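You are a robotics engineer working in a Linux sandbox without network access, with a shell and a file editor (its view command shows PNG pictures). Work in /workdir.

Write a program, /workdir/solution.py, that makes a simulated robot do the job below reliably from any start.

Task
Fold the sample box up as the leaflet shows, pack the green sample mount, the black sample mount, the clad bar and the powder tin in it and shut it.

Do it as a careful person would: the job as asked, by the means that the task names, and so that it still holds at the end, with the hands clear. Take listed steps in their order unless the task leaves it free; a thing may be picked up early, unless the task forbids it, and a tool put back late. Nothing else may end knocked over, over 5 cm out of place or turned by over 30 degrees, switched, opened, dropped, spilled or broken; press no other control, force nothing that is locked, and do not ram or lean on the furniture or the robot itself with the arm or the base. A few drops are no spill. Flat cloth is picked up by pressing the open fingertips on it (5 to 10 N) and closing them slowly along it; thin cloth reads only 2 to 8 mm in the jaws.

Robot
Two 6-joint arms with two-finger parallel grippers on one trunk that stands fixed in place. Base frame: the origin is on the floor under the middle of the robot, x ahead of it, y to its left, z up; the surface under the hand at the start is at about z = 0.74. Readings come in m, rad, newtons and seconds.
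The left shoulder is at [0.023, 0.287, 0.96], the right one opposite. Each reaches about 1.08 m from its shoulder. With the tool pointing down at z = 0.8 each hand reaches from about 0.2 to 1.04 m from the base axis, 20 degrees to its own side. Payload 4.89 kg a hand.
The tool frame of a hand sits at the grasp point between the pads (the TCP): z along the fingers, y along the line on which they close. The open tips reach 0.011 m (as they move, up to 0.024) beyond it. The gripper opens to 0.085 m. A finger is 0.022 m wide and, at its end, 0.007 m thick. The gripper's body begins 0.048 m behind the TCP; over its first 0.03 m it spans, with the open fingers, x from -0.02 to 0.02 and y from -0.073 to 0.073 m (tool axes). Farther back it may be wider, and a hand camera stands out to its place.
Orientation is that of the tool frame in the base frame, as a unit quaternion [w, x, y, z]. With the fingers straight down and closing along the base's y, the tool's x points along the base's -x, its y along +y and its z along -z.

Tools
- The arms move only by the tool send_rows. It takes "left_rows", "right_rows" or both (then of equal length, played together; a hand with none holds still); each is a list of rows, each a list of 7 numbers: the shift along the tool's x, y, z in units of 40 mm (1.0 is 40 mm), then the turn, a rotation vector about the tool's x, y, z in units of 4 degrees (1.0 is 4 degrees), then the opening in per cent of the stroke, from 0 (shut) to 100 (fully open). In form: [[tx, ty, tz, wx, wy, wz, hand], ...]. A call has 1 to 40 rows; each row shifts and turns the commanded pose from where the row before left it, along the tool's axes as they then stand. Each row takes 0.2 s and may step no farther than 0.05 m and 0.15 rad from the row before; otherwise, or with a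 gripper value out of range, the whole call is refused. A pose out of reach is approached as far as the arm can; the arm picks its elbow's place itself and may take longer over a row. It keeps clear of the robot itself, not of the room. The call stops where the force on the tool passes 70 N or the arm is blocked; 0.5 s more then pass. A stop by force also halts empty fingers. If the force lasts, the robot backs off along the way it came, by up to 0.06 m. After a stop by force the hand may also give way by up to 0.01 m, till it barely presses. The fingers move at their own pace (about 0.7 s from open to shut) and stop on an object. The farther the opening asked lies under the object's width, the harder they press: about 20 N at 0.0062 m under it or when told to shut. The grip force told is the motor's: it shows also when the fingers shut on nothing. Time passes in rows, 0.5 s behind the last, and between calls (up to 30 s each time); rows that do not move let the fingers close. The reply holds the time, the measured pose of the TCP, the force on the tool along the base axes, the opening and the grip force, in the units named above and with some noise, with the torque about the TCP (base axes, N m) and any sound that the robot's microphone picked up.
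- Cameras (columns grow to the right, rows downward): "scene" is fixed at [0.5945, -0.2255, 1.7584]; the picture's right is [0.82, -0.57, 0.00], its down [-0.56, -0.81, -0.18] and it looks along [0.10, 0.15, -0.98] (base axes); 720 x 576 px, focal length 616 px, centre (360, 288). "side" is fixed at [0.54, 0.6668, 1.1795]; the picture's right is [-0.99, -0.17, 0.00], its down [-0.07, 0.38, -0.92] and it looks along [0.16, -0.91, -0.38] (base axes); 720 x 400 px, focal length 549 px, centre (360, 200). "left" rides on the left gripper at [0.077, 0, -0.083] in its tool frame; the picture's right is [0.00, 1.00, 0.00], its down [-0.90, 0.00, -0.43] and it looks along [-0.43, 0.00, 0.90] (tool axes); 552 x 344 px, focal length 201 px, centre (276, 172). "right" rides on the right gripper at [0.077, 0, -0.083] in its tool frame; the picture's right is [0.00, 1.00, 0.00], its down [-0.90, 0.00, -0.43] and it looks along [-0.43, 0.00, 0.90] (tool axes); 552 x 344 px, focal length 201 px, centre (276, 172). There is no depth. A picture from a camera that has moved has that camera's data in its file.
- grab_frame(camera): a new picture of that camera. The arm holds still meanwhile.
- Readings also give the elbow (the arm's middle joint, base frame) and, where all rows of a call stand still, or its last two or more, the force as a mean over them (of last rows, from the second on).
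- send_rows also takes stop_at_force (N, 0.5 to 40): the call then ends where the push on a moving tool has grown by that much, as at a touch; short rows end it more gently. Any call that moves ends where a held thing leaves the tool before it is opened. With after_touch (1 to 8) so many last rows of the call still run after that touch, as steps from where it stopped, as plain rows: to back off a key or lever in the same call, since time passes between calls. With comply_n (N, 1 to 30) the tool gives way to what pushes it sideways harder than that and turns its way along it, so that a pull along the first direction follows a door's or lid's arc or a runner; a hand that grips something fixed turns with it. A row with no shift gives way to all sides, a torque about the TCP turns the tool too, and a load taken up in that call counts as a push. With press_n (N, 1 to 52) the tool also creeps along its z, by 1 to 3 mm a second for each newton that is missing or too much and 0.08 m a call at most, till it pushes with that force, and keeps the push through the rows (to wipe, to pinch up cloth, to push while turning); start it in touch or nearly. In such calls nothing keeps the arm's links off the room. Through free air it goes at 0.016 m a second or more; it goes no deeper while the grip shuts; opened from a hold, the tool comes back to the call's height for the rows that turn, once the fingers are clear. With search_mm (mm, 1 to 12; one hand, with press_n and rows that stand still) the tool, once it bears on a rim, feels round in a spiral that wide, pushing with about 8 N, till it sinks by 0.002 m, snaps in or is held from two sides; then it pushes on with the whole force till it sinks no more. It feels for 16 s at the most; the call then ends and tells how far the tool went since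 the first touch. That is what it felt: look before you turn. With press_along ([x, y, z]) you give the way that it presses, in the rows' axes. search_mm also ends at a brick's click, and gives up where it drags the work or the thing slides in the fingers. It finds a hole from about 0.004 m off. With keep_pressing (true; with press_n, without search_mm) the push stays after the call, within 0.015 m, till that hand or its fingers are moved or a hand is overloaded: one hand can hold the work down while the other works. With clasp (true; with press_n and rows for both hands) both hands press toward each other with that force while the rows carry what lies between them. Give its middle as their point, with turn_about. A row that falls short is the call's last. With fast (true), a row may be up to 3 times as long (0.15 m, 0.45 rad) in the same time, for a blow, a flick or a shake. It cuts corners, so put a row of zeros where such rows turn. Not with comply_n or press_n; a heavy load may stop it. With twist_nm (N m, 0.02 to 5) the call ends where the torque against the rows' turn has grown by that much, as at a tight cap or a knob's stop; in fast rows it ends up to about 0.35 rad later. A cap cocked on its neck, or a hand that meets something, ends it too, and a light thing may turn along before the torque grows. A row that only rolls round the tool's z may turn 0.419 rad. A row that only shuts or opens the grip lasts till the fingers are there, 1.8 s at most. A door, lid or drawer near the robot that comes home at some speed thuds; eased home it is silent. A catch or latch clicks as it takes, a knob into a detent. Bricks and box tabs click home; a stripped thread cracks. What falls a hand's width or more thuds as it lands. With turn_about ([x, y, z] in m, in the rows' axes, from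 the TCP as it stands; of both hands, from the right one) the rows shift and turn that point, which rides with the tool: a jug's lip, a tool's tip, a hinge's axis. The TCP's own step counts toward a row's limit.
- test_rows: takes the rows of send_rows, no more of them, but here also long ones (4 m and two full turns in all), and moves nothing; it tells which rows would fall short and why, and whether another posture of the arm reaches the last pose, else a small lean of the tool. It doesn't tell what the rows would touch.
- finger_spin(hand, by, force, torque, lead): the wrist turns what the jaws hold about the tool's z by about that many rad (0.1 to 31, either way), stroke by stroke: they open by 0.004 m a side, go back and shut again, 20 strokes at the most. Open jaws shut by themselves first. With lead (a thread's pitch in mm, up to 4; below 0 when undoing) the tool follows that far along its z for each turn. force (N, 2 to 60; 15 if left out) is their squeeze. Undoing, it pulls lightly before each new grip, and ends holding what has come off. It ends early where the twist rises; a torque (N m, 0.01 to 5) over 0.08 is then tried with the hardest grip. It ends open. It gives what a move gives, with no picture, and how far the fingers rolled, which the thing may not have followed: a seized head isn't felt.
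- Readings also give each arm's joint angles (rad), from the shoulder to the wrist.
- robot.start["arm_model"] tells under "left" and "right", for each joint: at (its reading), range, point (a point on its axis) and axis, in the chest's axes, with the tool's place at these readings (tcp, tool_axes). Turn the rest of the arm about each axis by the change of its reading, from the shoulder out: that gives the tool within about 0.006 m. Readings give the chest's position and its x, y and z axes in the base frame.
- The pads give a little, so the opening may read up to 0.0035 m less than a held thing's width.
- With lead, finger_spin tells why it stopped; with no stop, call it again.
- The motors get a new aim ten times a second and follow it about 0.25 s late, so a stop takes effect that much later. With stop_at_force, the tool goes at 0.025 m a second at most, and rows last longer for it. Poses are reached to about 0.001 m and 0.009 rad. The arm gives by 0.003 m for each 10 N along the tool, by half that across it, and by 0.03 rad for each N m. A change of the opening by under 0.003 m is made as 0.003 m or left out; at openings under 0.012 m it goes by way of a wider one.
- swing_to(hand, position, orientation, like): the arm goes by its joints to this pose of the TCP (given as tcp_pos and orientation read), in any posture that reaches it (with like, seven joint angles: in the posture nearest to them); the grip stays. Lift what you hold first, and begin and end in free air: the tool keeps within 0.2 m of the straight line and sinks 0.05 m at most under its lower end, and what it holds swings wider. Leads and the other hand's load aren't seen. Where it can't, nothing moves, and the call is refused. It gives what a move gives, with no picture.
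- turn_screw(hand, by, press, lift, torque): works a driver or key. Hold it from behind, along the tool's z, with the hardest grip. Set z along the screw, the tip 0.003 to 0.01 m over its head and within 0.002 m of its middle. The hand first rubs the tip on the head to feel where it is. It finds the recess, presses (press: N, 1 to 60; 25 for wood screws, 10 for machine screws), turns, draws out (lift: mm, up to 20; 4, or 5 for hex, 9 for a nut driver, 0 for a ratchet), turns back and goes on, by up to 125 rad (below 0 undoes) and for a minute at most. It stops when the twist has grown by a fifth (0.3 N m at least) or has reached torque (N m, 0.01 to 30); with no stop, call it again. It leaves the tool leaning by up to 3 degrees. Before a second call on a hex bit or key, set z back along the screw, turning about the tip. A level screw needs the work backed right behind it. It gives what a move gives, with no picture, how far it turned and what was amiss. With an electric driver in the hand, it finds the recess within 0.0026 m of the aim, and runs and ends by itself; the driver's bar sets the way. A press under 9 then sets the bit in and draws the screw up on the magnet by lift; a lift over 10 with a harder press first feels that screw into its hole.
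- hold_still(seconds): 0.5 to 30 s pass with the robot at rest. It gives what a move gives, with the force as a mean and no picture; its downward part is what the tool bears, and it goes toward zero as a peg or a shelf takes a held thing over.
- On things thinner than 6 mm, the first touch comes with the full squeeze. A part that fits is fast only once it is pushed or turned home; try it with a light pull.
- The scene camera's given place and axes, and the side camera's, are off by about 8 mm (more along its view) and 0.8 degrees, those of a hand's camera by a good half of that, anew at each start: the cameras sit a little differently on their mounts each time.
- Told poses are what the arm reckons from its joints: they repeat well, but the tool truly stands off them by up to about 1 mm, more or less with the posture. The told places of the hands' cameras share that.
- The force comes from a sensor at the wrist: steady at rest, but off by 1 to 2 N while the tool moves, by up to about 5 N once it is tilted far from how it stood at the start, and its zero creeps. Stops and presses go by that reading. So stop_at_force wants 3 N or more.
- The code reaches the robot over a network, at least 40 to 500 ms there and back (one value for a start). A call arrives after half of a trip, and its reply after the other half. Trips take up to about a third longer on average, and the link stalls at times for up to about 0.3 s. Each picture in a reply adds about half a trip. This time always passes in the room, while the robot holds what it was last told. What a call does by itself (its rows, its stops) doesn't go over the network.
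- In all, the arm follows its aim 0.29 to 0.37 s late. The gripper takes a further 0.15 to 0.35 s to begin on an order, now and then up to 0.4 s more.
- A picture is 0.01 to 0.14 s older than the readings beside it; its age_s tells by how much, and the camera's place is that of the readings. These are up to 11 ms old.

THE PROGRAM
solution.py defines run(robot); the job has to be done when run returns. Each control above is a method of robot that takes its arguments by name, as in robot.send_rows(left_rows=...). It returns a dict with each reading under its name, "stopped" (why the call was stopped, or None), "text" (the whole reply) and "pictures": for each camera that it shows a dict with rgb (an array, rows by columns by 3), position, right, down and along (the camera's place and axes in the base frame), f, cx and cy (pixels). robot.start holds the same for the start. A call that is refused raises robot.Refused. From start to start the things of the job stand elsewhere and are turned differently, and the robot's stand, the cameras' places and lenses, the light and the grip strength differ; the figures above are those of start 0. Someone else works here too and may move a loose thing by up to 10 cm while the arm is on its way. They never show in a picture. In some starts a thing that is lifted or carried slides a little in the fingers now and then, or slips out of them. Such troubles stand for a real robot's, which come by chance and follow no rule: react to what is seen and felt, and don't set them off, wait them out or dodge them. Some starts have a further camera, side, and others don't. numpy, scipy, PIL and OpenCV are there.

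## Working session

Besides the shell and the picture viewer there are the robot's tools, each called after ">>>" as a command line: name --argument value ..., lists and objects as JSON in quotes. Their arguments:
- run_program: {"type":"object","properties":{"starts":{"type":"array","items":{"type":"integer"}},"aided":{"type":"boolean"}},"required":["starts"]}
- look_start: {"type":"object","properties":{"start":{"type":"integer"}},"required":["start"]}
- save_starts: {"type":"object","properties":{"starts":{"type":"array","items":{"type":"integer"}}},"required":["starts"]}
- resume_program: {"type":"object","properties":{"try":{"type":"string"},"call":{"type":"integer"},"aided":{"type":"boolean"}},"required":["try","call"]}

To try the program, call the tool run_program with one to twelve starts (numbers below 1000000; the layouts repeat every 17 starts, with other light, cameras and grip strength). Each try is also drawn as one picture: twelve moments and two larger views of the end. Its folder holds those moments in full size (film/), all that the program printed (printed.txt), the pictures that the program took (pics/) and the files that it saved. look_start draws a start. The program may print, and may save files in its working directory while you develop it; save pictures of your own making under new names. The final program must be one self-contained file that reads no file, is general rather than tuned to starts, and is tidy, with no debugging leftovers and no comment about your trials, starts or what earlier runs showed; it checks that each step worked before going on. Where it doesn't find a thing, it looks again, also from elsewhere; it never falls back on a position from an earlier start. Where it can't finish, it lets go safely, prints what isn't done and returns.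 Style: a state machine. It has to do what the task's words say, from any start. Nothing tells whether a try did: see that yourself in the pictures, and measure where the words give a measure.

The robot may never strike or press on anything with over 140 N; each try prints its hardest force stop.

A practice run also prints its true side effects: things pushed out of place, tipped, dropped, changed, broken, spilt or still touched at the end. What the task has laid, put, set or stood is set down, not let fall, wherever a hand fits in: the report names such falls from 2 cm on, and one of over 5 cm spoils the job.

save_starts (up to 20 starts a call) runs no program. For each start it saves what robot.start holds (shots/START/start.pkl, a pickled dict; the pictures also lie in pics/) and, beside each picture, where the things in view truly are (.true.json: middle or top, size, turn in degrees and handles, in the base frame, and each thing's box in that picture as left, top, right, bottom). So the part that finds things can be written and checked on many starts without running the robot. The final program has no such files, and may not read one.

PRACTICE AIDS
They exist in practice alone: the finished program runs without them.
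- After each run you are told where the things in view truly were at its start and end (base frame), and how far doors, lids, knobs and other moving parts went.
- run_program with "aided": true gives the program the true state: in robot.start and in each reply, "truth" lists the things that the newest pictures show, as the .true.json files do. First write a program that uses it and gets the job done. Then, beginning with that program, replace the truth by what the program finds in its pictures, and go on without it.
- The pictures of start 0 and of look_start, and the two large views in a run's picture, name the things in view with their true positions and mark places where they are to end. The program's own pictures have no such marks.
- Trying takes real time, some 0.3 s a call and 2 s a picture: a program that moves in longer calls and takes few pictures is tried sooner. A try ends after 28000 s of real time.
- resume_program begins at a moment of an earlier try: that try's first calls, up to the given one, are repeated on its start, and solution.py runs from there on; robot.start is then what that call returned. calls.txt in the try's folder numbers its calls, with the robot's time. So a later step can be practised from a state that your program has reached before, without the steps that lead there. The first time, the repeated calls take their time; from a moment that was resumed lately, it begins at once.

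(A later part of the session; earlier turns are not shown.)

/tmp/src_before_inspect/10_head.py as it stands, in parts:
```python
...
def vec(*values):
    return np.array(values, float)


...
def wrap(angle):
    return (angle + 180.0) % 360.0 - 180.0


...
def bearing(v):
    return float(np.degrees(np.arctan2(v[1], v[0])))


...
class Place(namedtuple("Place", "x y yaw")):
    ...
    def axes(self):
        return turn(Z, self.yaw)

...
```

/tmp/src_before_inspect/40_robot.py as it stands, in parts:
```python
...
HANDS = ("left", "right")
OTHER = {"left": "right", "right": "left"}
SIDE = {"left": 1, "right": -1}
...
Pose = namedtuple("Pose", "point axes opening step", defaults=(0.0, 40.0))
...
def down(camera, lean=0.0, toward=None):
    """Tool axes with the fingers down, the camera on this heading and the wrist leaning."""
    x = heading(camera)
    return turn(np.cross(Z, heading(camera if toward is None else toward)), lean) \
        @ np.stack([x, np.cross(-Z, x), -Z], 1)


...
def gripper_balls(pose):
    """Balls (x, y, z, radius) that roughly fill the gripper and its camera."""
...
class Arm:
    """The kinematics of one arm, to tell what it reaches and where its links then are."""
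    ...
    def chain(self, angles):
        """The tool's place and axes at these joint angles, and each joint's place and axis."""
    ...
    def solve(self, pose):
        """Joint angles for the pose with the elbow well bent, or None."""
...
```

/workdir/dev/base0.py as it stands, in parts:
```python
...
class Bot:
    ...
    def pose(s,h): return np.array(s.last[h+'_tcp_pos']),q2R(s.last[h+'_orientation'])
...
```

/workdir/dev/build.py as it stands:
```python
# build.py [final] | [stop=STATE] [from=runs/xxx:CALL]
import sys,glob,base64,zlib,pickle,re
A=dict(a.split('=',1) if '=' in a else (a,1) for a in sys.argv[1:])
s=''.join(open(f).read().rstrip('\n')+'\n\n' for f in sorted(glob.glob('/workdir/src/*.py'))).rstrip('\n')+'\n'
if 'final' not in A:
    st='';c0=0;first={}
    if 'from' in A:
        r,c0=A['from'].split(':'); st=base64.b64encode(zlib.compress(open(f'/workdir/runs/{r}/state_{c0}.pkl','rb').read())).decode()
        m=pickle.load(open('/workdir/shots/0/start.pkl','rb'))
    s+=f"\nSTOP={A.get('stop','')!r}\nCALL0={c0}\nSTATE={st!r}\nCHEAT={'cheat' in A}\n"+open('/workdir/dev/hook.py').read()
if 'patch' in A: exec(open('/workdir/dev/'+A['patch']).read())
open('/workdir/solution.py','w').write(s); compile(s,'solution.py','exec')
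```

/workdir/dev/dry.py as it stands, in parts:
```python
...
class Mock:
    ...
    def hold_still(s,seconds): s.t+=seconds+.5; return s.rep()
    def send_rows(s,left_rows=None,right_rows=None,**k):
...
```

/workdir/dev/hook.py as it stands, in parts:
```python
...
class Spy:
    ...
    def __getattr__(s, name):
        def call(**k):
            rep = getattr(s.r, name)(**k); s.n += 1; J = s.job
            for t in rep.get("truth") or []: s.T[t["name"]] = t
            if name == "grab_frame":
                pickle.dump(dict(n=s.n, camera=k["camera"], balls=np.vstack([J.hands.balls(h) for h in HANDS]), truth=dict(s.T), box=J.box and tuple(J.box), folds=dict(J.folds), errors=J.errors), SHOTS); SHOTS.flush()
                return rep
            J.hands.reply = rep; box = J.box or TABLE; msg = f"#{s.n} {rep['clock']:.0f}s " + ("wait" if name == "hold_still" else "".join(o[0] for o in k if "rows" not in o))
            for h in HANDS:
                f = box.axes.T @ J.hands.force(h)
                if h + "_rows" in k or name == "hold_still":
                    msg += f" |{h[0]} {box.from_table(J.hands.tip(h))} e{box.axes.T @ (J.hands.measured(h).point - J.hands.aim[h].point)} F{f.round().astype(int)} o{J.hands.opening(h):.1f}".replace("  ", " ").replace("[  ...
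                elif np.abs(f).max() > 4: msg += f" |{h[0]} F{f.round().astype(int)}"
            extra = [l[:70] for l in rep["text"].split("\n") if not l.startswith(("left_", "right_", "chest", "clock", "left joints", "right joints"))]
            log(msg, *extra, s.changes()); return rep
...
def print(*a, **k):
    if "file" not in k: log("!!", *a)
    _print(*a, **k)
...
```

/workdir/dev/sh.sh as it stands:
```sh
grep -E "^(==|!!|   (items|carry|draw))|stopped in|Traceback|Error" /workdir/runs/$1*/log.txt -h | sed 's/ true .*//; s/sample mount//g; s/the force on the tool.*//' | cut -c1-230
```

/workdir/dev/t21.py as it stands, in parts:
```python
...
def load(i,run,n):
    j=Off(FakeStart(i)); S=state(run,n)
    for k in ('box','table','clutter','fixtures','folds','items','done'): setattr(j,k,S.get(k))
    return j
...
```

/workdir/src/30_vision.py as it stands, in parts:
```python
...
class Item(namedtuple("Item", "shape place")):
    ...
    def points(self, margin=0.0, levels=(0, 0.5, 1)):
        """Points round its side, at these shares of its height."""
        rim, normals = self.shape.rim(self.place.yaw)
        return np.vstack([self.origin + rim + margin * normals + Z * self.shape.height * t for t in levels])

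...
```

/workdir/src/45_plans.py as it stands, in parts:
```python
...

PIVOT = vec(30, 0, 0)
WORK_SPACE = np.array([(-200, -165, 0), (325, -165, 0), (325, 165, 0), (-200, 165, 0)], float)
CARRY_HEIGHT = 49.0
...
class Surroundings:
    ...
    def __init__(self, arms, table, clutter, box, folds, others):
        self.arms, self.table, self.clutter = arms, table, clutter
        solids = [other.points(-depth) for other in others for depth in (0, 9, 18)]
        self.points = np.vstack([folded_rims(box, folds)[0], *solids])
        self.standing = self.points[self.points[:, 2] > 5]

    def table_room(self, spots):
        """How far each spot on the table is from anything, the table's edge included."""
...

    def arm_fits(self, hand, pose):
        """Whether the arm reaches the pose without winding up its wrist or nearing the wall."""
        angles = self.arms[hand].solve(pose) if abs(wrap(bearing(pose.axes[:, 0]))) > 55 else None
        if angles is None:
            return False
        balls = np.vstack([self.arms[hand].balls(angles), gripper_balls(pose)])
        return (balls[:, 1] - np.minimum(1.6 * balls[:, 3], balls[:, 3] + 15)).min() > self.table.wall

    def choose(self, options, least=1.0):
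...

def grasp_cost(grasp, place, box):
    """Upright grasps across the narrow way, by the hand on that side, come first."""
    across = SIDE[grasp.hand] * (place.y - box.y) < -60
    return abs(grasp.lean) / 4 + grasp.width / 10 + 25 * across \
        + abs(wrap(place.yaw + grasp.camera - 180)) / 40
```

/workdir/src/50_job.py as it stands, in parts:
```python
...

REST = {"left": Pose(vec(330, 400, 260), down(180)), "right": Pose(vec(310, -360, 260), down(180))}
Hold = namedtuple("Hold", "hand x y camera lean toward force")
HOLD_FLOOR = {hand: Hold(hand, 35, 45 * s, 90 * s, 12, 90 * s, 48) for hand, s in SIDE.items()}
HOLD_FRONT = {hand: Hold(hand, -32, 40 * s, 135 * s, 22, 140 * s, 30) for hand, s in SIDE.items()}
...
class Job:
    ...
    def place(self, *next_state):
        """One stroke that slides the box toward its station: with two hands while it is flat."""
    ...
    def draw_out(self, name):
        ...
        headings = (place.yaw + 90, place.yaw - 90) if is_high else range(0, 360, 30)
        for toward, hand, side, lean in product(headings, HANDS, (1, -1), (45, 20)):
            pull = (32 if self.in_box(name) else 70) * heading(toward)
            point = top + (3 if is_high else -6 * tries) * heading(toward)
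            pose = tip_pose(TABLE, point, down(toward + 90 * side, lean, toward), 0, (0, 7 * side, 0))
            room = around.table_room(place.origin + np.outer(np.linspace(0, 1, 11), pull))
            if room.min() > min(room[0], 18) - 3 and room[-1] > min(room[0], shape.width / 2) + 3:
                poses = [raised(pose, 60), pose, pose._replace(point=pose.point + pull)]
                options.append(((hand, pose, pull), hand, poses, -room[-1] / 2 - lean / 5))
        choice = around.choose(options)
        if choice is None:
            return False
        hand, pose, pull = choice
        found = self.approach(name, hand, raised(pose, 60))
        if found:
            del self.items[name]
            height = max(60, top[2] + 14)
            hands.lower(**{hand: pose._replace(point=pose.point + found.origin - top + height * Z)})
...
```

```bash
cd /workdir; grep -n "#5[6-9][0-9]" runs/079_start174/log.txt | cut -c1-260 | head -50; grep -n "#67[0-9]\|#68[0-9]" runs/079_start174/log.txt | cut -c1-260 | head -50
```

```text
497:#561 1203s  |l [37.9 199.7 213.3] e[-1.4 -0. -0.9] F[-1 0 1] o0.0 |r [20.8 -199.4 214.7] e[0.1 0.2 0.5] F[0 0 0] o0.0 
498:   look#564 match 0.82 doubt 0.09 moved [-0.1 -0.1] -0.0 miss [-0.2 -0.4] -0.3 bw 41/38
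499:   items#564 scene powde [ 740.5 -425.     0. ] miss 2.1 green[flip] [ 493.2 -114.6  -42.3] miss 0.5 black [ 547.2 -112.1  -72.3] miss 2.8 clad [side] [ 539.  -266.5   -3. ] miss 1.1
500:== after #564 next ('pack', 'clad bar') box [ 518.8 -147.4    2.7] cpu 132 true lw:66 lf:66 l:19 lbe:90 bw:38 rw:66 ls:89 rbe:90 rs:89 fw:89 rfe:90 lfe:90 wt:92 iw:87
501:#565 1209s  |l [-164.6 553.8 235.3] e[-1.4 -1.7 -0.5] F[-1 0 1] o0.0 |r [-218.4 -202.8 235.5] e[-0. -0.3 -0.3] F[0 0 0] o0.0 
502:   look#566 match 0.86 doubt 0.15 moved [0.1 0.1] 0.0 miss [-0.1 -0.3] -0.3 bw 41/38
503:   items#566 scene powde [ 740.5 -425.     0. ] miss 2.1 green[flip] [ 493.3 -114.5  -42.3] miss 0.6 black [ 547.2 -111.9  -72.3] miss 2.8 clad [side] [ 539.  -266.5   -3. ] miss 1.1
504:#567 1214s  |r [44.7 -121.  111.4] e[0.1 0.3 1.4] F[0 0 1] o0.0 
505:#569 1218s  |r [-219. -202.7 235.2] e[-0.4 -0.2 -0.6] F[0 0 0] o0.0 
507:#570 1222s  |l [18.7 -105.4 179.5] e[-3.3 8.8 54.7] F[-1 -2 0] o0.0 left hand out of reach, approached as far as the arm can: row 19 (row  
509:#571 1223s  |l [19.2 -105.1 180. ] e[0.2 -0.1 0.6] F[-1 -2 0] o0.0 
510:#572 1224s  |r [-218.8 -202.9 235.3] e[0.1 0.1 0.3] F[1 0 0] o0.0 
511:#573 1229s  |l [-162.8 555.2 234.6] e[-0. -0.2 -1.2] F[-1 0 1] o0.0 |r [-218.9 -202.9 235.6] e[-0.2 -0.2 -0.2] F[0 0 0] o0.0 
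512:#575 1234s  |l [39.1 199.5 214.2] e[-0.5 -0.2 0. ] F[-1 0 1] o0.0 |r [20.4 -200.1 213.5] e[-0.2 -0.3 -0.7] F[0 0 0] o0.0 
513:   look#578 match 0.83 doubt 0.09 moved [-0.  -0.2] -0.0 miss [-0.2 -0.5] -0.3 bw 41/38
514:   items#578 scene powde [ 740.5 -425.     0. ] miss 2.1 green[flip] [ 493.3 -114.6  -42.3] miss 0.5 black [ 547.2 -112.1  -72.3] miss 2.8 clad [side] [ 539.  -266.5   -3. ] miss 1.1
515:== after #578 next ('pack', 'clad bar') box [ 518.8 -147.5    2.7] cpu 138 true lw:66 lf:66 l:19 lbe:90 bw:38 rw:66 ls:89 rbe:90 rs:89 fw:89 rfe:90 lfe:90 wt:92 iw:87
516:#579 1241s  |l [-163.6 554.6 234.7] e[-0.6 -1. -1.1] F[0 0 1] o0.0 |r [-218.9 -202.7 235.6] e[-0.3 -0.2 -0.2] F[0 0 0] o0.0 
517:   look#580 match 0.86 doubt 0.15 moved [0.  0.2] 0.0 miss [-0.1 -0.3] -0.3 bw 41/38
518:   items#580 scene powde [ 740.5 -425.     0. ] miss 2.1 green[flip] [ 493.3 -114.5  -42.3] miss 0.6 black [ 547.2 -111.9  -72.3] miss 2.8 clad [side] [ 539.5 -267.    -2. ] miss 1.1
519:#581 1246s  |r [43.9 -123.5 109.3] e[-1. -1.5 -0.7] F[0 0 1] o0.0 
520:#583 1250s  |r [-218.7 -202.8 235.5] e[-0. -0.1 -0.3] F[1 0 0] o0.0 
522:#584 1255s  |l [23.3 -115.  125.4] e[0.5 -0.1 0.3] F[0 -2 0] o0.0 
523:#586 1257s s |l [22.5 -115.5 122.2] e[4.  5.1 43.2] F[-1 -2 0] o0.0 left hand out of reach, approached as far as the arm can: row 2 (row 2 
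525:#587 1258s  |l [22.6 -115.5 122.4] e[-0.1 -0.5 0.3] F[-1 -2 0] o0.0 
526:#588 1259s  |r [-218.6 -202.8 235.5] e[-0.  0.1 0.2] F[0 1 0] o0.0 
527:#589 1264s  |l [-160.5 555.6 234.2] e[2.4 -0. -1.6] F[0 0 1] o0.0 |r [-218.5 -202.8 235.5] e[0.2 -0.1 -0.3] F[0 0 0] o0.0 
528:#590 1265s  |l [-162.7 556.3 236.8] e[0.2 0.7 1. ] F[-1 0 1] o0.0 
529:#592 1270s  |l [38. 200. 214.2] e[-1.4 0.2 0. ] F[-1 0 1] o0.0 |r [20.2 -200.7 213.4] e[-0.4 -0.9 -0.8] F[0 0 0] o0.0 
530:   look#595 match 0.81 doubt 0.09 moved [-0.1 -0.1] -0.0 miss [-0.2 -0.5] -0.3 bw 41/38
531:   items#595 scene powde [ 740.5 -425.     0. ] miss 2.1 green[flip] [ 493.2 -114.6  -42.3] miss 0.4 black [ 547.2 -112.1  -72.3] miss 2.9 clad [side] [ 539.5 -267.    -2. ] miss 1.1
532:== after #595 next ('pack', 'clad bar') box [ 518.8 -147.5    2.7] cpu 146 true lw:66 lf:66 l:19 lbe:90 bw:38 rw:66 ls:89 rbe:90 rs:89 fw:89 rfe:90 lfe:90 wt:92 iw:87
533:#596 1279s  |l [-163.2 555.5 235.8] e[-0. -0.1 0. ] F[0 0 1] o0.0 |r [-218.5 -203.1 235.4] e[-0.1 -0.4 -0.4] F[0 0 1] o0.0 
534:   look#597 match 0.86 doubt 0.15 moved [0.1 0.1] 0.0 miss [-0.1 -0.3] -0.3 bw 41/38
535:   items#597 scene powde [ 740.5 -425.     0. ] miss 2.1 green[flip] [ 493.3 -114.5  -42.3] miss 0.6 black [ 547.3 -112.   -72.3] miss 2.7 clad [side] [ 539. -267.   -2.] miss 1.4
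536:#598 1284s  |r [44.6 -122.5 109.5] e[0.2 -0.5 -0.5] F[0 0 0] o0.0 
608:#671 1439s  |r [-218.7 -202.4 235.7] e[0.  0.2 -0.1] F[0 1 0] o0.0 
610:#672 1444s  |l [23.5 -113.9 126.9] e[0.6 -1.  1.9] F[-1 -2 0] o0.0 
611:#674 1447s s |l [17.2 -117.7  78. ] e[0.1 0.9 -1. ] F[-1 -2 0] o0.0 
612:#675 1449s s |l [17.7 -118.1  63.4] e[0.6 0.5 46.4] F[0 -2 0] o0.0 stopped in row 7 (left hand): the force on the tool changed by as much 
613:#676 1450s  |l [17.6 -118.1  63.4] e[-0.3 -0.4 8. ] F[-1 1 15] o0.0 
614:#677 1453s  |l [-51.9 -113.8  54.8] e[0.2 -0.6 -0.5] F[0 -2 -1] o0.0 
615:#678 1455s  |l [-51.9 -113.5 105.5] e[0.3 -0.4 0.3] F[-1 -2 -1] o0.0 
616:== after #678 next ('find_items',) box [ 518.9 -147.3    2.7] cpu 176 true lw:66 lf:66 l:19 lbe:90 bw:38 rw:66 ls:89 rbe:90 rs:89 fw:89 rfe:90 lfe:90 wt:92 iw:87
617:#679 1456s  |l [-52.1 -113.4 128.6] e[93.9 -667.9 -114.2] F[0 -2 -1] o0.0 |r [-218.5 -203.  235.7] e[0.2 -0.3 -0.1] F[0 1 0] o0.0 left hand out of reach, approached as far as the arm can: row 1 (row 1 
619:#680 1457s  |l [-52.1 -113.4 128.4] e[-0. -0.4 -0.4] F[-1 -2 -1] o0.0 
620:#681 1458s  |r [-218.5 -203.  235.7] e[0. 0.1 0.1] F[0 1 0] o0.0 
621:#682 1459s  |l [-52.3 -113.3 129.7] e[93.7 -667.8 -113.1] F[-1 -2 -1] o0.0 |r [-218.5 -203.  235.7] e[0.2 -0.3 -0.1] F[0 1 0] o0.0 left hand out of reach, approached as far as the arm can: row 1 (row 1 
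623:#683 1460s  |l [-52.3 -113.3 129.7] e[-0.1 -0.4 -0.2] F[0 -2 -1] o0.0 
624:#684 1461s  |r [-218.5 -203.  235.7] e[0. 0.1 0.1] F[0 1 0] o0.0 
625:#685 1462s  |l [-52.3 -113.3 129.7] e[93.7 -667.8 -113.1] F[0 -2 0] o0.0 |r [-218.5 -203.  235.7] e[0.2 -0.3 -0.1] F[0 1 0] o0.0 left hand out of reach, approached as far as the arm can: row 1 (row 1 
627:#686 1463s  |l [-52.3 -113.3 129.7] e[-0.1 -0.4 -0.1] F[-1 -2 0] o0.0 
628:#687 1464s  |r [-218.5 -203.  235.7] e[-0.  0.1 -0. ] F[0 1 0] o0.0 
629:#688 1465s  |l [-52.3 -113.3 129.7] e[93.7 -667.8 -113.1] F[0 -2 0] o0.0 |r [-218.5 -203.  235.7] e[0.2 -0.3 -0.1] F[0 0 0] o0.0 left hand out of reach, approached as far as the arm can: row 1 (row 1 
631:#689 1466s  |l [-52.3 -113.3 129.7] e[-0.1 -0.4 -0.1] F[-1 -2 0] o0.0 
```

```bash
cd /workdir; cp solution.py /tmp/dev_stress.py; cat > solution.py <<'E'
import numpy as np
def run(robot):
    r = robot.hold_still(seconds=0.5)
    print(r["text"])
    print(robot.start.get("text"))
    r = robot.send_rows(left_rows=[[0,0,-0.5,0,0,0,0]])
    print(r["text"])
    print(robot.test_rows(left_rows=[[0,0,-3,0,0,0,0]]))
    try:
        r = robot.swing_to(hand="left", position=[0.45,0.1,1.0], orientation=[0,0,1,0], like=[0.269, 0.12, 0.0, 1.649, 1.77, 1.571, 0.269])
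        print(r["text"])
    except robot.Refused as e:
        print("refused", e)
E
python3 - <<'E'
import pickle
m=pickle.load(open('/workdir/shots/0/start.pkl','rb'))
print(m['arm_model']['left'])
E
```

```text
{'at': [0.26843, 0.1199, 0.0, 1.64986, 1.76959, 1.57045, 0.26843], 'range': [[-2.96706, 2.96706], [-1.65806, 1.95477], [0.0, 0.0], [0.03491, 2.86234], [-1.15192, 4.76475], [-2.96706, 2.96706], [-3.05433, 3.05433]], 'point': [[0.06, 0.42, 0.0], [0.0234, 0.2869, 0.0], [0.0234, 0.2869, 0.0], [0.1071, 0.3998, 0.422], [0.4776, 0.2978, 0.3445], [0.444, 0.1754, 0.3445], [0.5404, 0.1488, 0.2445]], 'axis': [[0.0, 0.0, -1.0], [0.2652, 0.9642, 0.0], [0.0, 0.0, 0.0], [0.2652, 0.9642, 0.0], [-0.2652, -0.9642, 0.0], [0.9642, -0.2652, -0.0001], [0.0002, 0.0003, 1.0]], 'slides': [False, False, False, False, False, False, False], 'tcp': [0.5403, 0.1488, 0.1024], 'tool_axes': [[-1.0, -0.0001, 0.0002], [-0.0001, 1.0, -0.0003], [-0.0002, -0.0003, -1.0]]}
```

>>> resume_program --try "079_start175" --call 457 --aided true

```text
start 175: the program ran to its end; ended at 1018 s after 4 calls; force stops 0; side effects: none; picture: runs/080_start175/film.png
truly, at the start (base frame, m): sample box middle [0.685, -0.215, 0.742], turned -109.0 degrees; green sample mount middle [0.681, 0.153, 0.75], turned 27.0 degrees; sample box inside top [0.687, -0.215, 0.743], turned -109.0 degrees; black sample mount middle [0.825, -0.027, 0.75], turned -129.0 degrees; clad bar middle [0.57, -0.438, 0.749], turned 141.0 degrees; powder tin middle [0.808, -0.469, 0.752], turned 65.0 degrees; sample box right front ear middle [0.557, -0.287, 0.742], turned to -0.0 degrees (shut 90.0, open 0.0); outer cone middle [0.73, 0.315, 0.876], turned -90.0 degrees; sample box right side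 middle [0.649, -0.32, 0.742], turned to -0.0 degrees (shut 90.0, open 0.0); sample box left front ear middle [0.629, -0.078, 0.742], turned to -0.0 degrees (shut 90.0, open 0.0); union nut middle [0.73, 0.315, 0.839], turned -90.0 degrees; sample box inner wall middle [0.551, -0.168, 0.742], turned to 0.0 degrees (shut 90.0, open 0.0); sample box right back ear middle [0.739, -0.351, 0.742], turned to 0.0 degrees (shut 90.0, open 0.0); sample box left side middle [0.722, -0.11, 0.742], turned to -0.0 degrees (shut 90.0, open 0.0); sample box wall top middle [0.573, -0.176, 0.742], turned to 0.0 degrees (shut 90.0, open 0.0); sample box front wall middle [0.594, -0.183, 0.742], turned to -0.0 degrees (shut 90.0, open 0.0)
truly, at the end (base frame, m): sample box middle [0.589, -0.124, 0.741], turned -85.0 degrees; green sample mount middle [0.558, -0.094, 0.753], turned -61.0 degrees; sample box inside top [0.591, -0.124, 0.743], turned -85.0 degrees; black sample mount middle [0.615, -0.088, 0.753], turned 91.0 degrees; clad bar middle [0.613, -0.241, 0.768], turned 95.0 degrees; powder tin middle [0.808, -0.469, 0.752], turned 65.0 degrees; sample box left front ear middle [0.51, -0.064, 0.761], turned to 89.5 degrees (shut 90.0, open 0.0); sample box left side middle [0.58, -0.033, 0.761], turned to 88.9 degrees (shut 90.0, open 0.0); sample box wall top middle [0.516, -0.131, 0.781], turned to 90.0 degrees (shut 90.0, open 0.0); sample box left lid wing middle [0.716, -0.019, 0.835], turned to 65.6 degrees (shut 90.0, open 0.0); sample box front wall middle [0.513, -0.132, 0.761], turned to 89.2 degrees (shut 90.0, open 0.0); sample box inner wall middle [0.52, -0.131, 0.761], turned to 89.0 degrees (shut 90.0, open 0.0); sample box left back ear middle [0.655,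 -0.048, 0.761], turned to 91.1 degrees (shut 90.0, open 0.0); sample box right front ear middle [0.522, -0.198, 0.761], turned to 89.5 degrees (shut 90.0, open 0.0); outer cone middle [0.73, 0.315, 0.876], turned -90.0 degrees; union nut middle [0.73, 0.315, 0.839], turned -90.0 degrees
truly, parts that move: sample box right front ear turns from 90 (shut) to 0 (open) degrees: -0 at the start, -46.7 to 152.5 on the way, 89.5 at the end; sample box right side turns from 90 (shut) to 0 (open) degrees: -0 at the start, -0.1 to 151 on the way, 89.8 at the end; sample box left front ear turns from 90 (shut) to 0 (open) degrees: -0 at the start, -38.6 to 155.4 on the way, 89.5 at the end; sample box inner wall turns from 90 (shut) to 0 (open) degrees: 0 at the start, -0.5 to 109.1 on the way, 89 at the end; sample box right back ear turns from 90 (shut) to 0 (open) degrees: 0 at the start, -46.7 to 152.3 on the way, 89 at the end; sample box left side turns from 90 (shut) to 0 (open) degrees: -0 at the start, -0.1 to 148.9 on the way, 88.9 at the end; sample box wall top turns from 90 (shut) to 0 (open) degrees: 0 at the start, -0.5 to 98.5 on the way, 90 at the end; sample box front wall turns from 90 (shut) to 0 (open) degrees: -0 at the start, -0.1 to 90.7 on the way, 89.2 at the end
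axis': [-1.0, -0.09, 0.0], 'pivot': [0.598, -0.215, 0.741], 'now': 89.8, 'shut_open': [90.0, 0.0]}, {'name': 'sample box wall top', 'centre': [0.516, -0.131, 0.781], 'moves': 'turns', 'axis': [-0.09, 1.0, 0.0], 'pivot': [0.512, -0.132, 0.78], 'now': 90.0, 'shut_open': [90.0, 0.0]}, {'name': 'sample box front wall', 'centre': [0.513, -0.132, 0.761], 'moves': 'turns', 'axis': [-0.09, 1.0, 0.0], 'pivot': [0.513, -0.132, 0.741], 'now': 89.2, 'shut_open': [90.0, 0.0]}, {'name': 'sample box inner wall', 'centre': [0.52, -0.131, 0.761], 'handles': [[0.52, -0.131, 0.75]], 'moves': 'turns', 'axis': [-0.09, 1.0, 0.0], 'pivot': [0.519, -0.131, 0.781], 'now': 89.0, 'shut_open': [90.0, 0.0]}, {'name': 'sample box right back ear', 'centre': [0.669, -0.186, 0.761], 'handles': [[0.668, -0.17, 0.757]], 'moves': 'turns', 'axis': [0.0, 0.0, 1.0], 'pivot': [0.671, -0.209, 0.762], 'now': 89.0, 'shut_open': [90.0, 0.0]}, {'name': 'sample box left front ear', 'centre': [0.51, -0.064, 0.761], 'handles': [[0.511, -0.082, 0.754]], 'moves': 'turns', 'axis': [0.0, 0.02, 1.0], 'pivot': [0.508, -0.04, 0.762], 'now': 89.5, 'shut_open': [90.0, 0.0]}, {'name': 'sample box right lid wing', 'centre': [0.734, -0.204, 0.835], 'handles': [[0.732, -0.207, 0.846]], 'moves': 'turns', 'axis': [-0.54, -0.05, -0.84], 'pivot': [0.743, -0.197, 0.826], 'now': 66.4, 'shut_open': [90.0, 0.0]}, {'name': 'sample box back wall', 'centre': [0.681, -0.116, 0.753], 'moves': 'turns', 'axis': [0.09, -1.0, 0.0], 'pivot': [0.665, -0.117, 0.741], 'now': 37.6, 'shut_open': [90.0, 0.0]}, {'name': 'sample box left side', 'centre': [0.58, -0.033, 0.761], 'moves': 'turns', 'axis': [1.0, 0.09, 0.0], 'pivot': [0.58, -0.033, 0.741], 'now': 88.9, 'shut_open': [90.0, 0.0]}], 'pictures': {}}
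clock: 1018.1
left_tcp_pos: [0.4497, 0.1004, 1.0003]
left_orientation: [0.0, 0.002, 1.0, 0.0]
left_contact_force: [-0.3, -0.3, 0.3]
left_wrist_torque: [0.06, -0.02, -0.02]
left_opening: 0.0
left_gripper_force: 25.6
left_joint angles: [0.417, 0.049, 0.0, 1.894, 1.943, 1.571, 0.414]
left_elbow: [0.0759, 0.4048, 1.3849]
right_tcp_pos: [0.31, -0.3601, 1.0001]
right_orientation: [0.0, 0.0, 1.0, 0.001]
right_contact_force: [-0.5, 0.6, 0.5]
right_wrist_torque: [-0.08, -0.07, 0.02]
right_opening: 0.0
right_gripper_force: 25.4
right_joint angles: [-0.316, -0.689, 0.0, 2.377, 1.688, 1.569, -0.314]
right_elbow: [-0.195, -0.3299, 1.288]
chest position: [-0.0, -0.0, 0.9598]
chest axes: [[1.0, 0.0001, 0.0001], [-0.0001, 1.0, 0.0], [-0.0001, 0.0, 1.0]]
```

```bash
cd /workdir; grep -v "^right\|^chest" runs/080_start175/printed.txt | cut -c1-700
```

```text
clock: 1013.4
left_tcp_pos: [0.5273, -0.2726, 0.8074]
left_orientation: [-0.29, 0.704, -0.598, 0.25]
left_contact_force: [-0.2, -1.8, -1.2]
left_mean force: [-0.18, -1.75, -1.3]
left_wrist_torque: [0.17, -0.05, 0.18]
left_opening: 0.0
left_gripper_force: 26.0
left_joint angles: [1.005, 1.026, 0.0, 1.201, 2.606, 2.278, 2.597]
left_elbow: [0.2489, 0.1099, 1.1801]
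clock: 1012.2
left_tcp_pos: [0.5273, -0.2726, 0.8077]
left_orientation: [-0.29, 0.704, -0.598, 0.25]
left_contact_force: [-0.3, -1.8, -1.3]
left_wrist_torque: [0.18, -0.06, 0.18]
left_opening: 0.0
left_gripper_force: 25.8
left_joint angles: [1.005, 1.025, 0.0, 1.201, 2.606, 2.276, 2.597]
left_elbow: [0.249, 0.11, 1.1811]
left hand out of reach, approached as far as the arm can: row 2 (row 2: the arm would meet the other arm; short by 0.006 m and 0.0 rad)
left joints allow a turn about the tool's z of: [5.585, -0.349]
clock: 1014.5
left_tcp_pos: [0.5274, -0.2726, 0.8075]
left_orientation: [-0.29, 0.704, -0.598, 0.25]
left_contact_force: [0.0, -1.9, -1.2]
left_wrist_torque: [0.18, -0.03, 0.2]
left_opening: 0.0
left_gripper_force: 25.7
left_joint angles: [1.005, 1.026, 0.0, 1.201, 2.606, 2.278, 2.597]
left_elbow: [0.2489, 0.1099, 1.1801]
left hand out of reach, approached as far as the arm can: row 1 (row 1: the arm would meet the other arm; short by 0.02 m and 0.0 rad)
left joints allow a turn about the tool's z of: [5.585, -0.349]
{'stopped': None, 'text': 'left hand would fall short: row 1 (row 1: the arm would meet the other arm; short by 0.12 m and 0.0 rad; no clear posture reaches the last pose from here; it does with the tool turned by [-0.105, -0.209, -0.14] rad about the base axes)', 'left hand would fall short': 'row 1 (row 1: the arm would meet the other arm; short by 0.12 m and 0.0 rad; no clear posture reaches the last pose from here; it does with the tool turned by [-0.105, -0.209, -0.14] rad about the base axes)', 'truth': [{'name': 'sample box', 'centre': [0.589, -0.124, 0.741], 'size': [0.183, 0.153, 0.003], 'yaw': -85.0, 'tilt': 0, 'foot_top_z': [0.74, 0.743]}, {'name': 'green sample mount', 'centre': 
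clock: 1018.1
left_tcp_pos: [0.4497, 0.1004, 1.0003]
left_orientation: [0.0, 0.002, 1.0, 0.0]
left_contact_force: [-0.3, -0.3, 0.3]
left_wrist_torque: [0.06, -0.02, -0.02]
left_opening: 0.0
left_gripper_force: 25.6
left_joint angles: [0.417, 0.049, 0.0, 1.894, 1.943, 1.571, 0.414]
left_elbow: [0.0759, 0.4048, 1.3849]
```

```bash
cd /workdir; cat dev/off.py; cat > /tmp/t_arm.py <<'E'
import sys; sys.path.insert(0,'/workdir/dev')
import pickle, numpy as np
src=''.join(open(f).read()+'\n' for f in sorted(__import__('glob').glob('/workdir/src/*.py')))
exec(src)
m=pickle.load(open('/workdir/shots/0/start.pkl','rb'))
arms={h:Arm(m,h) for h in HANDS}
def balls(h,ang):
    p,ax,*_=arms[h].chain(ang)
    return np.vstack([arms[h].balls(ang), gripper_balls(Pose(p,ax,0))])
L=np.array([1.005, 1.026, 0.0, 1.201, 2.606, 2.278, 2.597])[Arm.JOINTS]
R=np.array([-0.316, -0.689, 0.0, 2.377, 1.688, 1.569, -0.314])[Arm.JOINTS]
a,b=balls('left',L),balls('right',R)
d=np.linalg.norm(a[:,None,:3]-b[None,:,:3],axis=2)-a[:,None,3]-b[None,:,3]
i,j=np.unravel_index(d.argmin(),d.shape); print(d.min(),a[i],b[j])
print(arms['right'].solve(REST['right']),R)
E
python3 /tmp/t_arm.py
```

```text
exec(open('/workdir/dev/v.py').read())
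def job(run,n):
    d=state(run,n); J=Job.__new__(Job); st=d.pop('start'); J.T=d.pop('T'); d.pop('aim'); J.__dict__.update(d)
    J.hands=Hands.__new__(Hands); J.hands.arms={h:Arm(st,h) for h in HANDS}; return J
def outline(im,v,item,k,col,x0=0,y0=0):
    for lv in (0,1):
        for p in v.pixels(item.points(0,[lv])): cv2.circle(im,tuple(np.round(((p-(x0,y0)+0.5)*k-0.5)*8).astype(int)),10,col,-1,cv2.LINE_AA,3)
def crop(v,pt,items=(),r=45,k=5):
    x,y=v.pixels(pt).round().astype(int); x0,y0=np.clip(x-r,0,v.rgb.shape[1]-2*r),np.clip(y-r,0,v.rgb.shape[0]-2*r)
    im=cv2.resize(v.rgb[y0:y0+2*r,x0:x0+2*r].astype(np.uint8)[:,:,::-1],None,fx=k,fy=k,interpolation=cv2.INTER_CUBIC)
    for it,col in zip(items,((0,0,255),(0,255,0),(255,0,0))): outline(im,v,it,k,col,x0,y0)
    return im
0.4514115619673973 [ 340.63401696 -302.00881963  255.62020586   42.        ] [ 310.10427995 -337.59680154  293.77520372   18.        ]
[-0.31368585 -0.68824794  2.3768231   1.68852611  1.57086311 -0.31368611] [-0.316 -0.689  2.377  1.688  1.569 -0.314]
```

```bash
cd /workdir; python3 - <<'E'
import re
def sub(f,a,b):
    s=open(f).read(); assert s.count(a)==1,(f,a,s.count(a)); open(f,'w').write(s.replace(a,b))
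sub('src/50_job.py','''REST = {"left": Pose(vec(330, 400, 260), down(180)), "right": Pose(vec(310, -360, 260), down(180))}
''','')
sub('src/45_plans.py','''PIVOT = vec(30, 0, 0)
''','''REST = {"left": Pose(vec(330, 400, 260), down(180)), "right": Pose(vec(310, -360, 260), down(180))}
PIVOT = vec(30, 0, 0)
''')
sub('src/45_plans.py','''        self.standing = self.points[self.points[:, 2] > 5]
''','''        self.standing = self.points[self.points[:, 2] > 5]
        self.resting = {hand: self.arm_balls(hand, REST[hand]) for hand in HANDS}
''')
sub('src/45_plans.py','''    def arm_fits(self, hand, pose):
        """Whether the arm reaches the pose without winding up its wrist or nearing the wall."""
        angles = self.arms[hand].solve(pose) if abs(wrap(bearing(pose.axes[:, 0]))) > 55 else None
        if angles is None:
            return False
        balls = np.vstack([self.arms[hand].balls(angles), gripper_balls(pose)])
        return (balls[:, 1] - np.minimum(1.6 * balls[:, 3], balls[:, 3] + 15)).min() > self.table.wall
''','''    def arm_balls(self, hand, pose):
        angles = self.arms[hand].solve(pose)
        return None if angles is None else np.vstack([self.arms[hand].balls(angles), gripper_balls(pose)])

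    def arm_fits(self, hand, pose):
        """Whether the arm reaches the pose without winding up its wrist or nearing the wall or the other arm."""
        balls, other = self.arm_balls(hand, pose), self.resting[OTHER[hand]]
        if balls is None or abs(wrap(bearing(pose.axes[:, 0]))) <= 55:
            return False
        gaps = np.linalg.norm(balls[:, None, :3] - other[:, :3], axis=2) - balls[:, None, 3] - other[:, 3]
        nearest_wall = (balls[:, 1] - np.minimum(1.6 * balls[:, 3], balls[:, 3] + 15)).min()
        return gaps.min() > 60 and nearest_wall > self.table.wall
''')
sub('src/45_plans.py','''def grasp_cost(grasp, place, box):
    """Upright grasps across the narrow way, by the hand on that side, come first."""
    across = SIDE[grasp.hand] * (place.y - box.y) < -60
    return abs(grasp.lean) / 4 + grasp.width / 10 + 25 * across \\
        + abs(wrap(place.yaw + grasp.camera - 180)) / 40''','''def reach_cost(hand, place, box):
    """A hand reaches across the box only if it has to."""
    return 25 * (SIDE[hand] * (place.y - box.y) < -60)


def grasp_cost(grasp, place, box):
    """Upright grasps across the narrow way come first."""
    return reach_cost(grasp.hand, place, box) + abs(grasp.lean) / 4 + grasp.width / 10 \\
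        + abs(wrap(place.yaw + grasp.camera - 180)) / 40''')
sub('src/50_job.py','''                options.append(((hand, pose, pull), hand, poses, -room[-1] / 2 - lean / 5))
''','''                cost = reach_cost(hand, place, self.box) - room[-1] / 2 - lean / 5
                options.append(((hand, pose, pull), hand, poses, cost))
''')
E
sed -i 's/extra = \[l\[:70\]/extra = [l[:130]/' dev/hook.py
for s in 174 175 180; do sh dev/sh.sh 079_start$s | grep -n -A3 "dropped for the test" | tail -5; done; cat dev/v.py
```

```text
--
73:!! pack clad bar: dropped for the test at 99
74-   items#533 scene powde [ 740.5 -425.     0. ] miss 2.1 green[flip] [ 493.1 -114.5  -42.3] miss 0.5 black [ 547.1 -112.   -72.3] miss 2.9 clad [side] [ 539.  -266.5   -3. ] miss 1.1
75-== after #533 next ('pack', 'clad bar') box [ 518.7 -147.3    2.7] cpu 119
76-   items#535 scene powde [ 740.5 -425.     0. ] miss 2.1 green[flip] [ 493.3 -114.5  -42.3] miss 0.6 black [ 547.3 -111.9  -72.3] miss 2.8 clad [side] [ 539.5 -266.5   -2. ] miss 0.7
--
56:!! pack clad bar: dropped for the test at 111
57-   items#445 scene powde [ 807.5 -467.5    0. ] miss 1.6 green[flip] [ 563.4 -108.4  -39.4] miss 3.8 black[flip] [ 617.2 -103.2  -39.4] miss 0.8 clad [side] [ 613. -245.   99.] miss 3.2
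58-== after #445 next ('pack', 'clad bar') box [ 590.6 -140.     5.6] cpu 95
59-   items#447 scene powde [ 807.5 -467.5    0. ] miss 1.6 green[flip] [ 563.1 -108.4  -39.5] miss 3.5 black[flip] [ 616.8 -103.2  -39.5] miss 0.8 clad [side] [ 613. -245.   99.] miss 3.2
--
54:!! pack clad bar: dropped for the test at 106
55-   items#435 scene powde [ 610.5 -454.     0. ] miss 0.5 green[flip] [ 487.  -154.5   38. ] miss 2.5 black[flip] [ 540.5 -147.   -37. ] miss 2.5 clad [side] [ 412. -463.   92.] miss 217.8
56-== after #435 next ('pack', 'clad bar') box [ 515.5 -184.8    8. ] cpu 102
57-   items#437 scene powde [ 610.5 -454.     0. ] miss 0.5 green[flip] [ 486.2 -155.    37.8] miss 1.6 black[flip] [ 539.7 -147.7  -37.2] miss 1.5 clad [side] [ 413.  -461.5   99. ] miss 216.0
import sys,glob,json,os,pickle,time
import numpy as np,cv2
np.set_printoptions(precision=2,suppress=True,linewidth=170)
for f in sorted(glob.glob('/workdir/src/*.py')): exec(compile(open(f).read(),f,'exec'))
def pic(path):
    c=json.load(open(path.replace('.png','.json'))); c['rgb']=cv2.imread(path)[:,:,::-1].copy(); return c
def view(path,err=None,blockers=()):
    v=View(path.split('_')[-1][:-4],pic(path),np.zeros(6) if err is None else err,blockers); v.path=path; return v
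def truth(i):
    T={}
    for f in glob.glob(f'/workdir/shots/{i}/pics/*.true.json'):
        for t in json.load(open(f))['things']: T[t['name']]=t
    return T
def trueplace(i):
    t=truth(i)['sample box']; return Place(t['centre'][0]*1000,t['centre'][1]*1000,wrap(t['yaw']+90))
def draw(v,place,folds,k=2,reach=2.5):
    im=cv2.resize(v.rgb.astype(np.uint8)[:,:,::-1],None,fx=k,fy=k,interpolation=cv2.INTER_CUBIC)
    E=expected_edges(v,place,folds); F=find_edges(E,reach); m=edge_misses([F],place,folds); ok={(i,f) for i,f,x in zip(F.index,F.face,m) if abs(x)<1}
    for i,f,kind,p in zip(E.index,E.face,E.kind,E.pixel):
        cv2.circle(im,tuple(np.round(((p+0.5)*k-0.5)*8).astype(int)),10,[(0,160,0),(255,120,0),(0,220,220)][kind] if (i,f) in ok else [(0,0,255),(255,0,255),(0,120,255)][kind],-1,cv2.LINE_AA,3)
    return im
def tile(ims,cols,out):
    h=max(i.shape[0] for i in ims); w=max(i.shape[1] for i in ims); W=np.zeros((h*((len(ims)+cols-1)//cols),w*cols,3),np.uint8)
    for j,i in enumerate(ims): W[(j//cols)*h:(j//cols)*h+i.shape[0],(j%cols)*w:(j%cols)*w+i.shape[1]]=i
    cv2.imwrite(out,W)
class FakeStart:
    def __init__(s,i): s.start=pickle.load(open(f'/workdir/shots/{i}/start.pkl','rb'))
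def startview(i,cam):
    H=Hands(FakeStart(i)); return View(cam,H.reply['pictures'][cam],np.zeros(6),np.vstack([H.balls(h) for h in HANDS]))
exec(open('/workdir/dev/hook.py').read().split('KINDS =')[1].split('_print =')[0].join(['KINDS =','']))
def state(run,n): return rich(pickle.load(open(f'/workdir/runs/{run}/state_{n}.pkl','rb')))
def picfiles(run):
    calls=[l.split() for l in open(f'/workdir/runs/{run}/calls.txt')]
    ns=[int(c[0]) for c in calls if 'grab_frame' in c]
    fs=[f for f in sorted(glob.glob(f'/workdir/runs/{run}/pics/*.png'),key=lambda f:int(os.path.basename(f).split('_')[0])) if not os.path.basename(f).startswith('000')]
    return dict(zip(ns[len(ns)-len(fs):],fs))
def shots(run):
    out={}
    p=f'/workdir/runs/{run}/shots.pkl'
    if os.path.exists(p):
        f=open(p,'rb')
        while True:
            try: d=pickle.load(f); out[d['n']]=d
            except EOFError: break
    return out
def runviews(run,ns,S):
    out=[]; P=picfiles(run); B=shots(run)
    for n in ns:
        f=P[n]; c=f.split('_')[-1][:-4]
        out.append(view(f,S['errors'][c],B[n]['balls'] if n in B else ()))
    return out

def truefolds(d):
    T=d['truth']; F={}
    for n in PANELS:
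        t=T.get('sample box '+n.replace('wing','lid wing').replace('flap','lid flap'))
        F[n]=t['now'] if t and 'now' in t else d['folds'][n]
    if F['lid']>80: F['back wall']=89.; F['left wing']=F['right wing']=87.
    return F
def looks(run):
    """groups of consecutive pictures"""
    B=shots(run); P=picfiles(run); out=[]
    for n in sorted(B):
        if out and out[-1][-1]==n-1: out[-1].append(n)
        else: out.append([n])
    return [g for g in out if B[g[-1]]['camera']=='scene' and B[g[0]]['box'] and any(np.any(e) for e in B[g[0]]['errors'].values())]
_C={}
def getlook(run,g):
    if run not in _C: _C[run]=shots(run),picfiles(run)
    B,P=_C[run]; V=[view(P[n],B[n]['errors'][B[n]['camera']],B[n]['balls']) for n in g]; d=B[g[-1]]; t=d['truth']['sample box']
    return V,Place(t['centre'][0]*1000,t['centre'][1]*1000,wrap(t['yaw']+90)),truefolds(d),d
def short(n): return "".join(w[0] for w in n.split()) if n!='flap' else 'fl'
```

```bash
cd /workdir; python3 dev/build.py from=079_start175:445 stop="pack powder"
```

```text
(no output)
```

>>> resume_program --try "079_start175" --call 445 --aided true

```text
start 175: the program ran to its end; ended at 1129 s after 64 calls; force stops 0; side effects: none; picture: runs/081_start175/film.png
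truly, at the start (base frame, m): sample box middle [0.685, -0.215, 0.742], turned -109.0 degrees; green sample mount middle [0.681, 0.153, 0.75], turned 27.0 degrees; sample box inside top [0.687, -0.215, 0.743], turned -109.0 degrees; black sample mount middle [0.825, -0.027, 0.75], turned -129.0 degrees; clad bar middle [0.57, -0.438, 0.749], turned 141.0 degrees; powder tin middle [0.808, -0.469, 0.752], turned 65.0 degrees; sample box right front ear middle [0.557, -0.287, 0.742], turned to -0.0 degrees (shut 90.0, open 0.0); outer cone middle [0.73, 0.315, 0.876], turned -90.0 degrees; sample box right side middle [0.649, -0.32, 0.742], turned to -0.0 degrees (shut 90.0, open 0.0); sample box left front ear middle [0.629, -0.078, 0.742], turned to -0.0 degrees (shut 90.0, open 0.0); union nut middle [0.73, 0.315, 0.839], turned -90.0 degrees; sample box inner wall middle [0.551, -0.168, 0.742], turned to 0.0 degrees (shut 90.0, open 0.0); sample box right back ear middle [0.739, -0.351, 0.742], turned to 0.0 degrees (shut 90.0, open 0.0); sample box left side middle [0.722, -0.11, 0.742], turned to -0.0 degrees (shut 90.0, open 0.0); sample box wall top middle [0.573, -0.176, 0.742], turned to 0.0 degrees (shut 90.0, open 0.0); sample box front wall middle [0.594, -0.183, 0.742], turned to -0.0 degrees (shut 90.0, open 0.0)
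truly, at the end (base frame, m): sample box middle [0.59, -0.136, 0.741], turned -85.0 degrees; green sample mount middle [0.559, -0.106, 0.753], turned -62.0 degrees; sample box inside top [0.591, -0.136, 0.743], turned -85.0 degrees; black sample mount middle [0.616, -0.1, 0.753], turned 90.0 degrees; clad bar middle [0.626, -0.165, 0.752], turned 95.0 degrees; powder tin middle [0.808, -0.469, 0.752], turned 65.0 degrees; sample box right back ear middle [0.669, -0.199, 0.761], turned to 89.0 degrees (shut 90.0, open 0.0); sample box right side middle [0.597, -0.227, 0.761], turned to 89.8 degrees (shut 90.0, open 0.0); sample box back wall middle [0.682, -0.128, 0.753], turned to 37.5 degrees (shut 90.0, open 0.0); sample box lid middle [0.736, -0.123, 0.825], turned to 19.5 degrees (shut 90.0, open 0.0); sample box right lid wing middle [0.734, -0.217, 0.835], turned to 66.4 degrees (shut 90.0, open 0.0); sample box wall top middle [0.516, -0.142, 0.78], turned to 90.0 degrees (shut 90.0, open 0.0); sample box inner wall middle [0.52, -0.142, 0.761], turned to 89.0 degrees (shut 90.0, open 0.0); sample box left back ear middle [0.656, -0.06, 0.761], turned to 91.1 degrees (shut 90.0, open 0.0); sample box right front ear middle [0.522, -0.209, 0.761], turned to 89.5 degrees (shut 90.0, open 0.0); sample box front wall middle [0.513, -0.142, 0.761], turned to 89.2 degrees (shut 90.0, open 0.0)
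truly, parts that move: sample box right front ear turns from 90 (shut) to 0 (open) degrees: -0 at the start, -46.7 to 152.5 on the way, 89.5 at the end; sample box right side turns from 90 (shut) to 0 (open) degrees: -0 at the start, -0.1 to 151 on the way, 89.8 at the end; sample box left front ear turns from 90 (shut) to 0 (open) degrees: -0 at the start, -38.6 to 155.4 on the way, 89.5 at the end; sample box inner wall turns from 90 (shut) to 0 (open) degrees: 0 at the start, -0.5 to 109.1 on the way, 89 at the end; sample box right back ear turns from 90 (shut) to 0 (open) degrees: 0 at the start, -46.7 to 152.3 on the way, 89 at the end; sample box left side turns from 90 (shut) to 0 (open) degrees: -0 at the start, -0.1 to 148.9 on the way, 88.9 at the end; sample box wall top turns from 90 (shut) to 0 (open) degrees: 0 at the start, -0.5 to 98.5 on the way, 90 at the end; sample box front wall turns from 90 (shut) to 0 (open) degrees: -0 at the start, -0.1 to 90.7 on the way, 89.2 at the end
pack clad bar: no way to get at the clad bar
```

```bash
cd /workdir; python3 dev/build.py from=079_start174:533 stop="pack powder"
```

```text
(no output)
```

>>> resume_program --try "079_start174" --call 533 --aided true

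```text
start 174: the program ran to its end; ended at 1232 s after 44 calls; force stops 0; side effects: none; picture: runs/082_start174/film.png
truly, at the start (base frame, m): sample box middle [0.664, -0.212, 0.742], turned 88.0 degrees; green sample mount middle [0.588, 0.11, 0.75], turned 97.0 degrees; sample box inside top [0.662, -0.212, 0.743], turned 88.0 degrees; black sample mount middle [0.634, -0.017, 0.75], turned -150.0 degrees; clad bar middle [0.612, -0.418, 0.749], turned -68.0 degrees; powder tin middle [0.741, -0.423, 0.752], turned -152.0 degrees; outer cone middle [0.63, 0.265, 0.876], turned -90.0 degrees; union nut middle [0.63, 0.265, 0.839], turned -90.0 degrees; scrap tray middle [0.71, 0.11, 0.752], turned -90.0 degrees; sample box left back ear middle [0.565, -0.32, 0.742], turned to 0.0 degrees (shut 90.0, open 0.0); sample box right back ear middle [0.572, -0.099, 0.742], turned to 0.0 degrees (shut 90.0, open 0.0); sample box left lid wing middle [0.471, -0.308, 0.741], turned to 0.0 degrees (shut 90.0, open 0.0); sample box right side middle [0.667, -0.101, 0.742], turned to -0.0 degrees (shut 90.0, open 0.0); sample box left side middle [0.661, -0.323, 0.742], turned to -0.0 degrees (shut 90.0, open 0.0); sample box right lid wing middle [0.477, -0.105, 0.741], turned to 0.0 degrees (shut 90.0, open 0.0); sample box back wall middle [0.568, -0.209, 0.742], turned to -0.1 degrees (shut 90.0, open 0.0)
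truly, at the end (base frame, m): sample box middle [0.519, -0.147, 0.741], turned -87.0 degrees; green sample mount middle [0.493, -0.115, 0.753], turned -138.0 degrees; sample box inside top [0.521, -0.147, 0.743], turned -87.0 degrees; black sample mount middle [0.55, -0.112, 0.753], turned 143.0 degrees; clad bar middle [0.553, -0.176, 0.757], turned -87.0 degrees; powder tin middle [0.741, -0.423, 0.752], turned -152.0 degrees; sample box right back ear middle [0.596, -0.212, 0.761], turned to 89.7 degrees (shut 90.0, open 0.0); sample box right side middle [0.524, -0.238, 0.761], turned to 89.4 degrees (shut 90.0, open 0.0); sample box back wall middle [0.611, -0.142, 0.754], turned to 38.3 degrees (shut 90.0, open 0.0); sample box lid middle [0.665, -0.139, 0.826], turned to 19.4 degrees (shut 90.0, open 0.0); sample box right lid wing middle [0.659, -0.233, 0.835], turned to 66.4 degrees (shut 90.0, open 0.0); sample box wall top middle [0.446, -0.151, 0.78], turned to 91.6 degrees (shut 90.0, open 0.0); sample box inner wall middle [0.45, -0.15, 0.761], turned to 87.4 degrees (shut 90.0, open 0.0); sample box right front ear middle [0.45, -0.218, 0.761], turned to 89.5 degrees (shut 90.0, open 0.0); sample box left back ear middle [0.589, -0.074, 0.761], turned to 89.6 degrees (shut 90.0, open 0.0); sample box front wall middle [0.443, -0.151, 0.761], turned to 89.2 degrees (shut 90.0, open 0.0)
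truly, parts that move: sample box left back ear turns from 90 (shut) to 0 (open) degrees: 0 at the start, -43.5 to 154.2 on the way, 89.6 at the end; sample box right back ear turns from 90 (shut) to 0 (open) degrees: 0 at the start, -44.3 to 154.2 on the way, 89.7 at the end; sample box left lid wing turns from 90 (shut) to 0 (open) degrees: 0 at the start, -0.1 to 124.1 on the way, 66.3 at the end; sample box right side turns from 90 (shut) to 0 (open) degrees: -0 at the start, -0.2 to 150.3 on the way, 89.4 at the end; sample box left side turns from 90 (shut) to 0 (open) degrees: -0 at the start, -0.1 to 150.2 on the way, 89.3 at the end; sample box right lid wing turns from 90 (shut) to 0 (open) degrees: 0 at the start, 0 to 123.9 on the way, 66.4 at the end; sample box back wall turns from 90 (shut) to 0 (open) degrees: -0.1 at the start, -0.3 to 47.2 on the way, 38.3 at the end; sample box lid flap turns from 90 (shut) to 0 (open) degrees: -0 at the start, -0 to 118.8 on the way, 65.9 at the end
```

```bash
cd /workdir; python3 dev/build.py from=079_start180:435 stop="pack powder"
```

```text
(no output)
```

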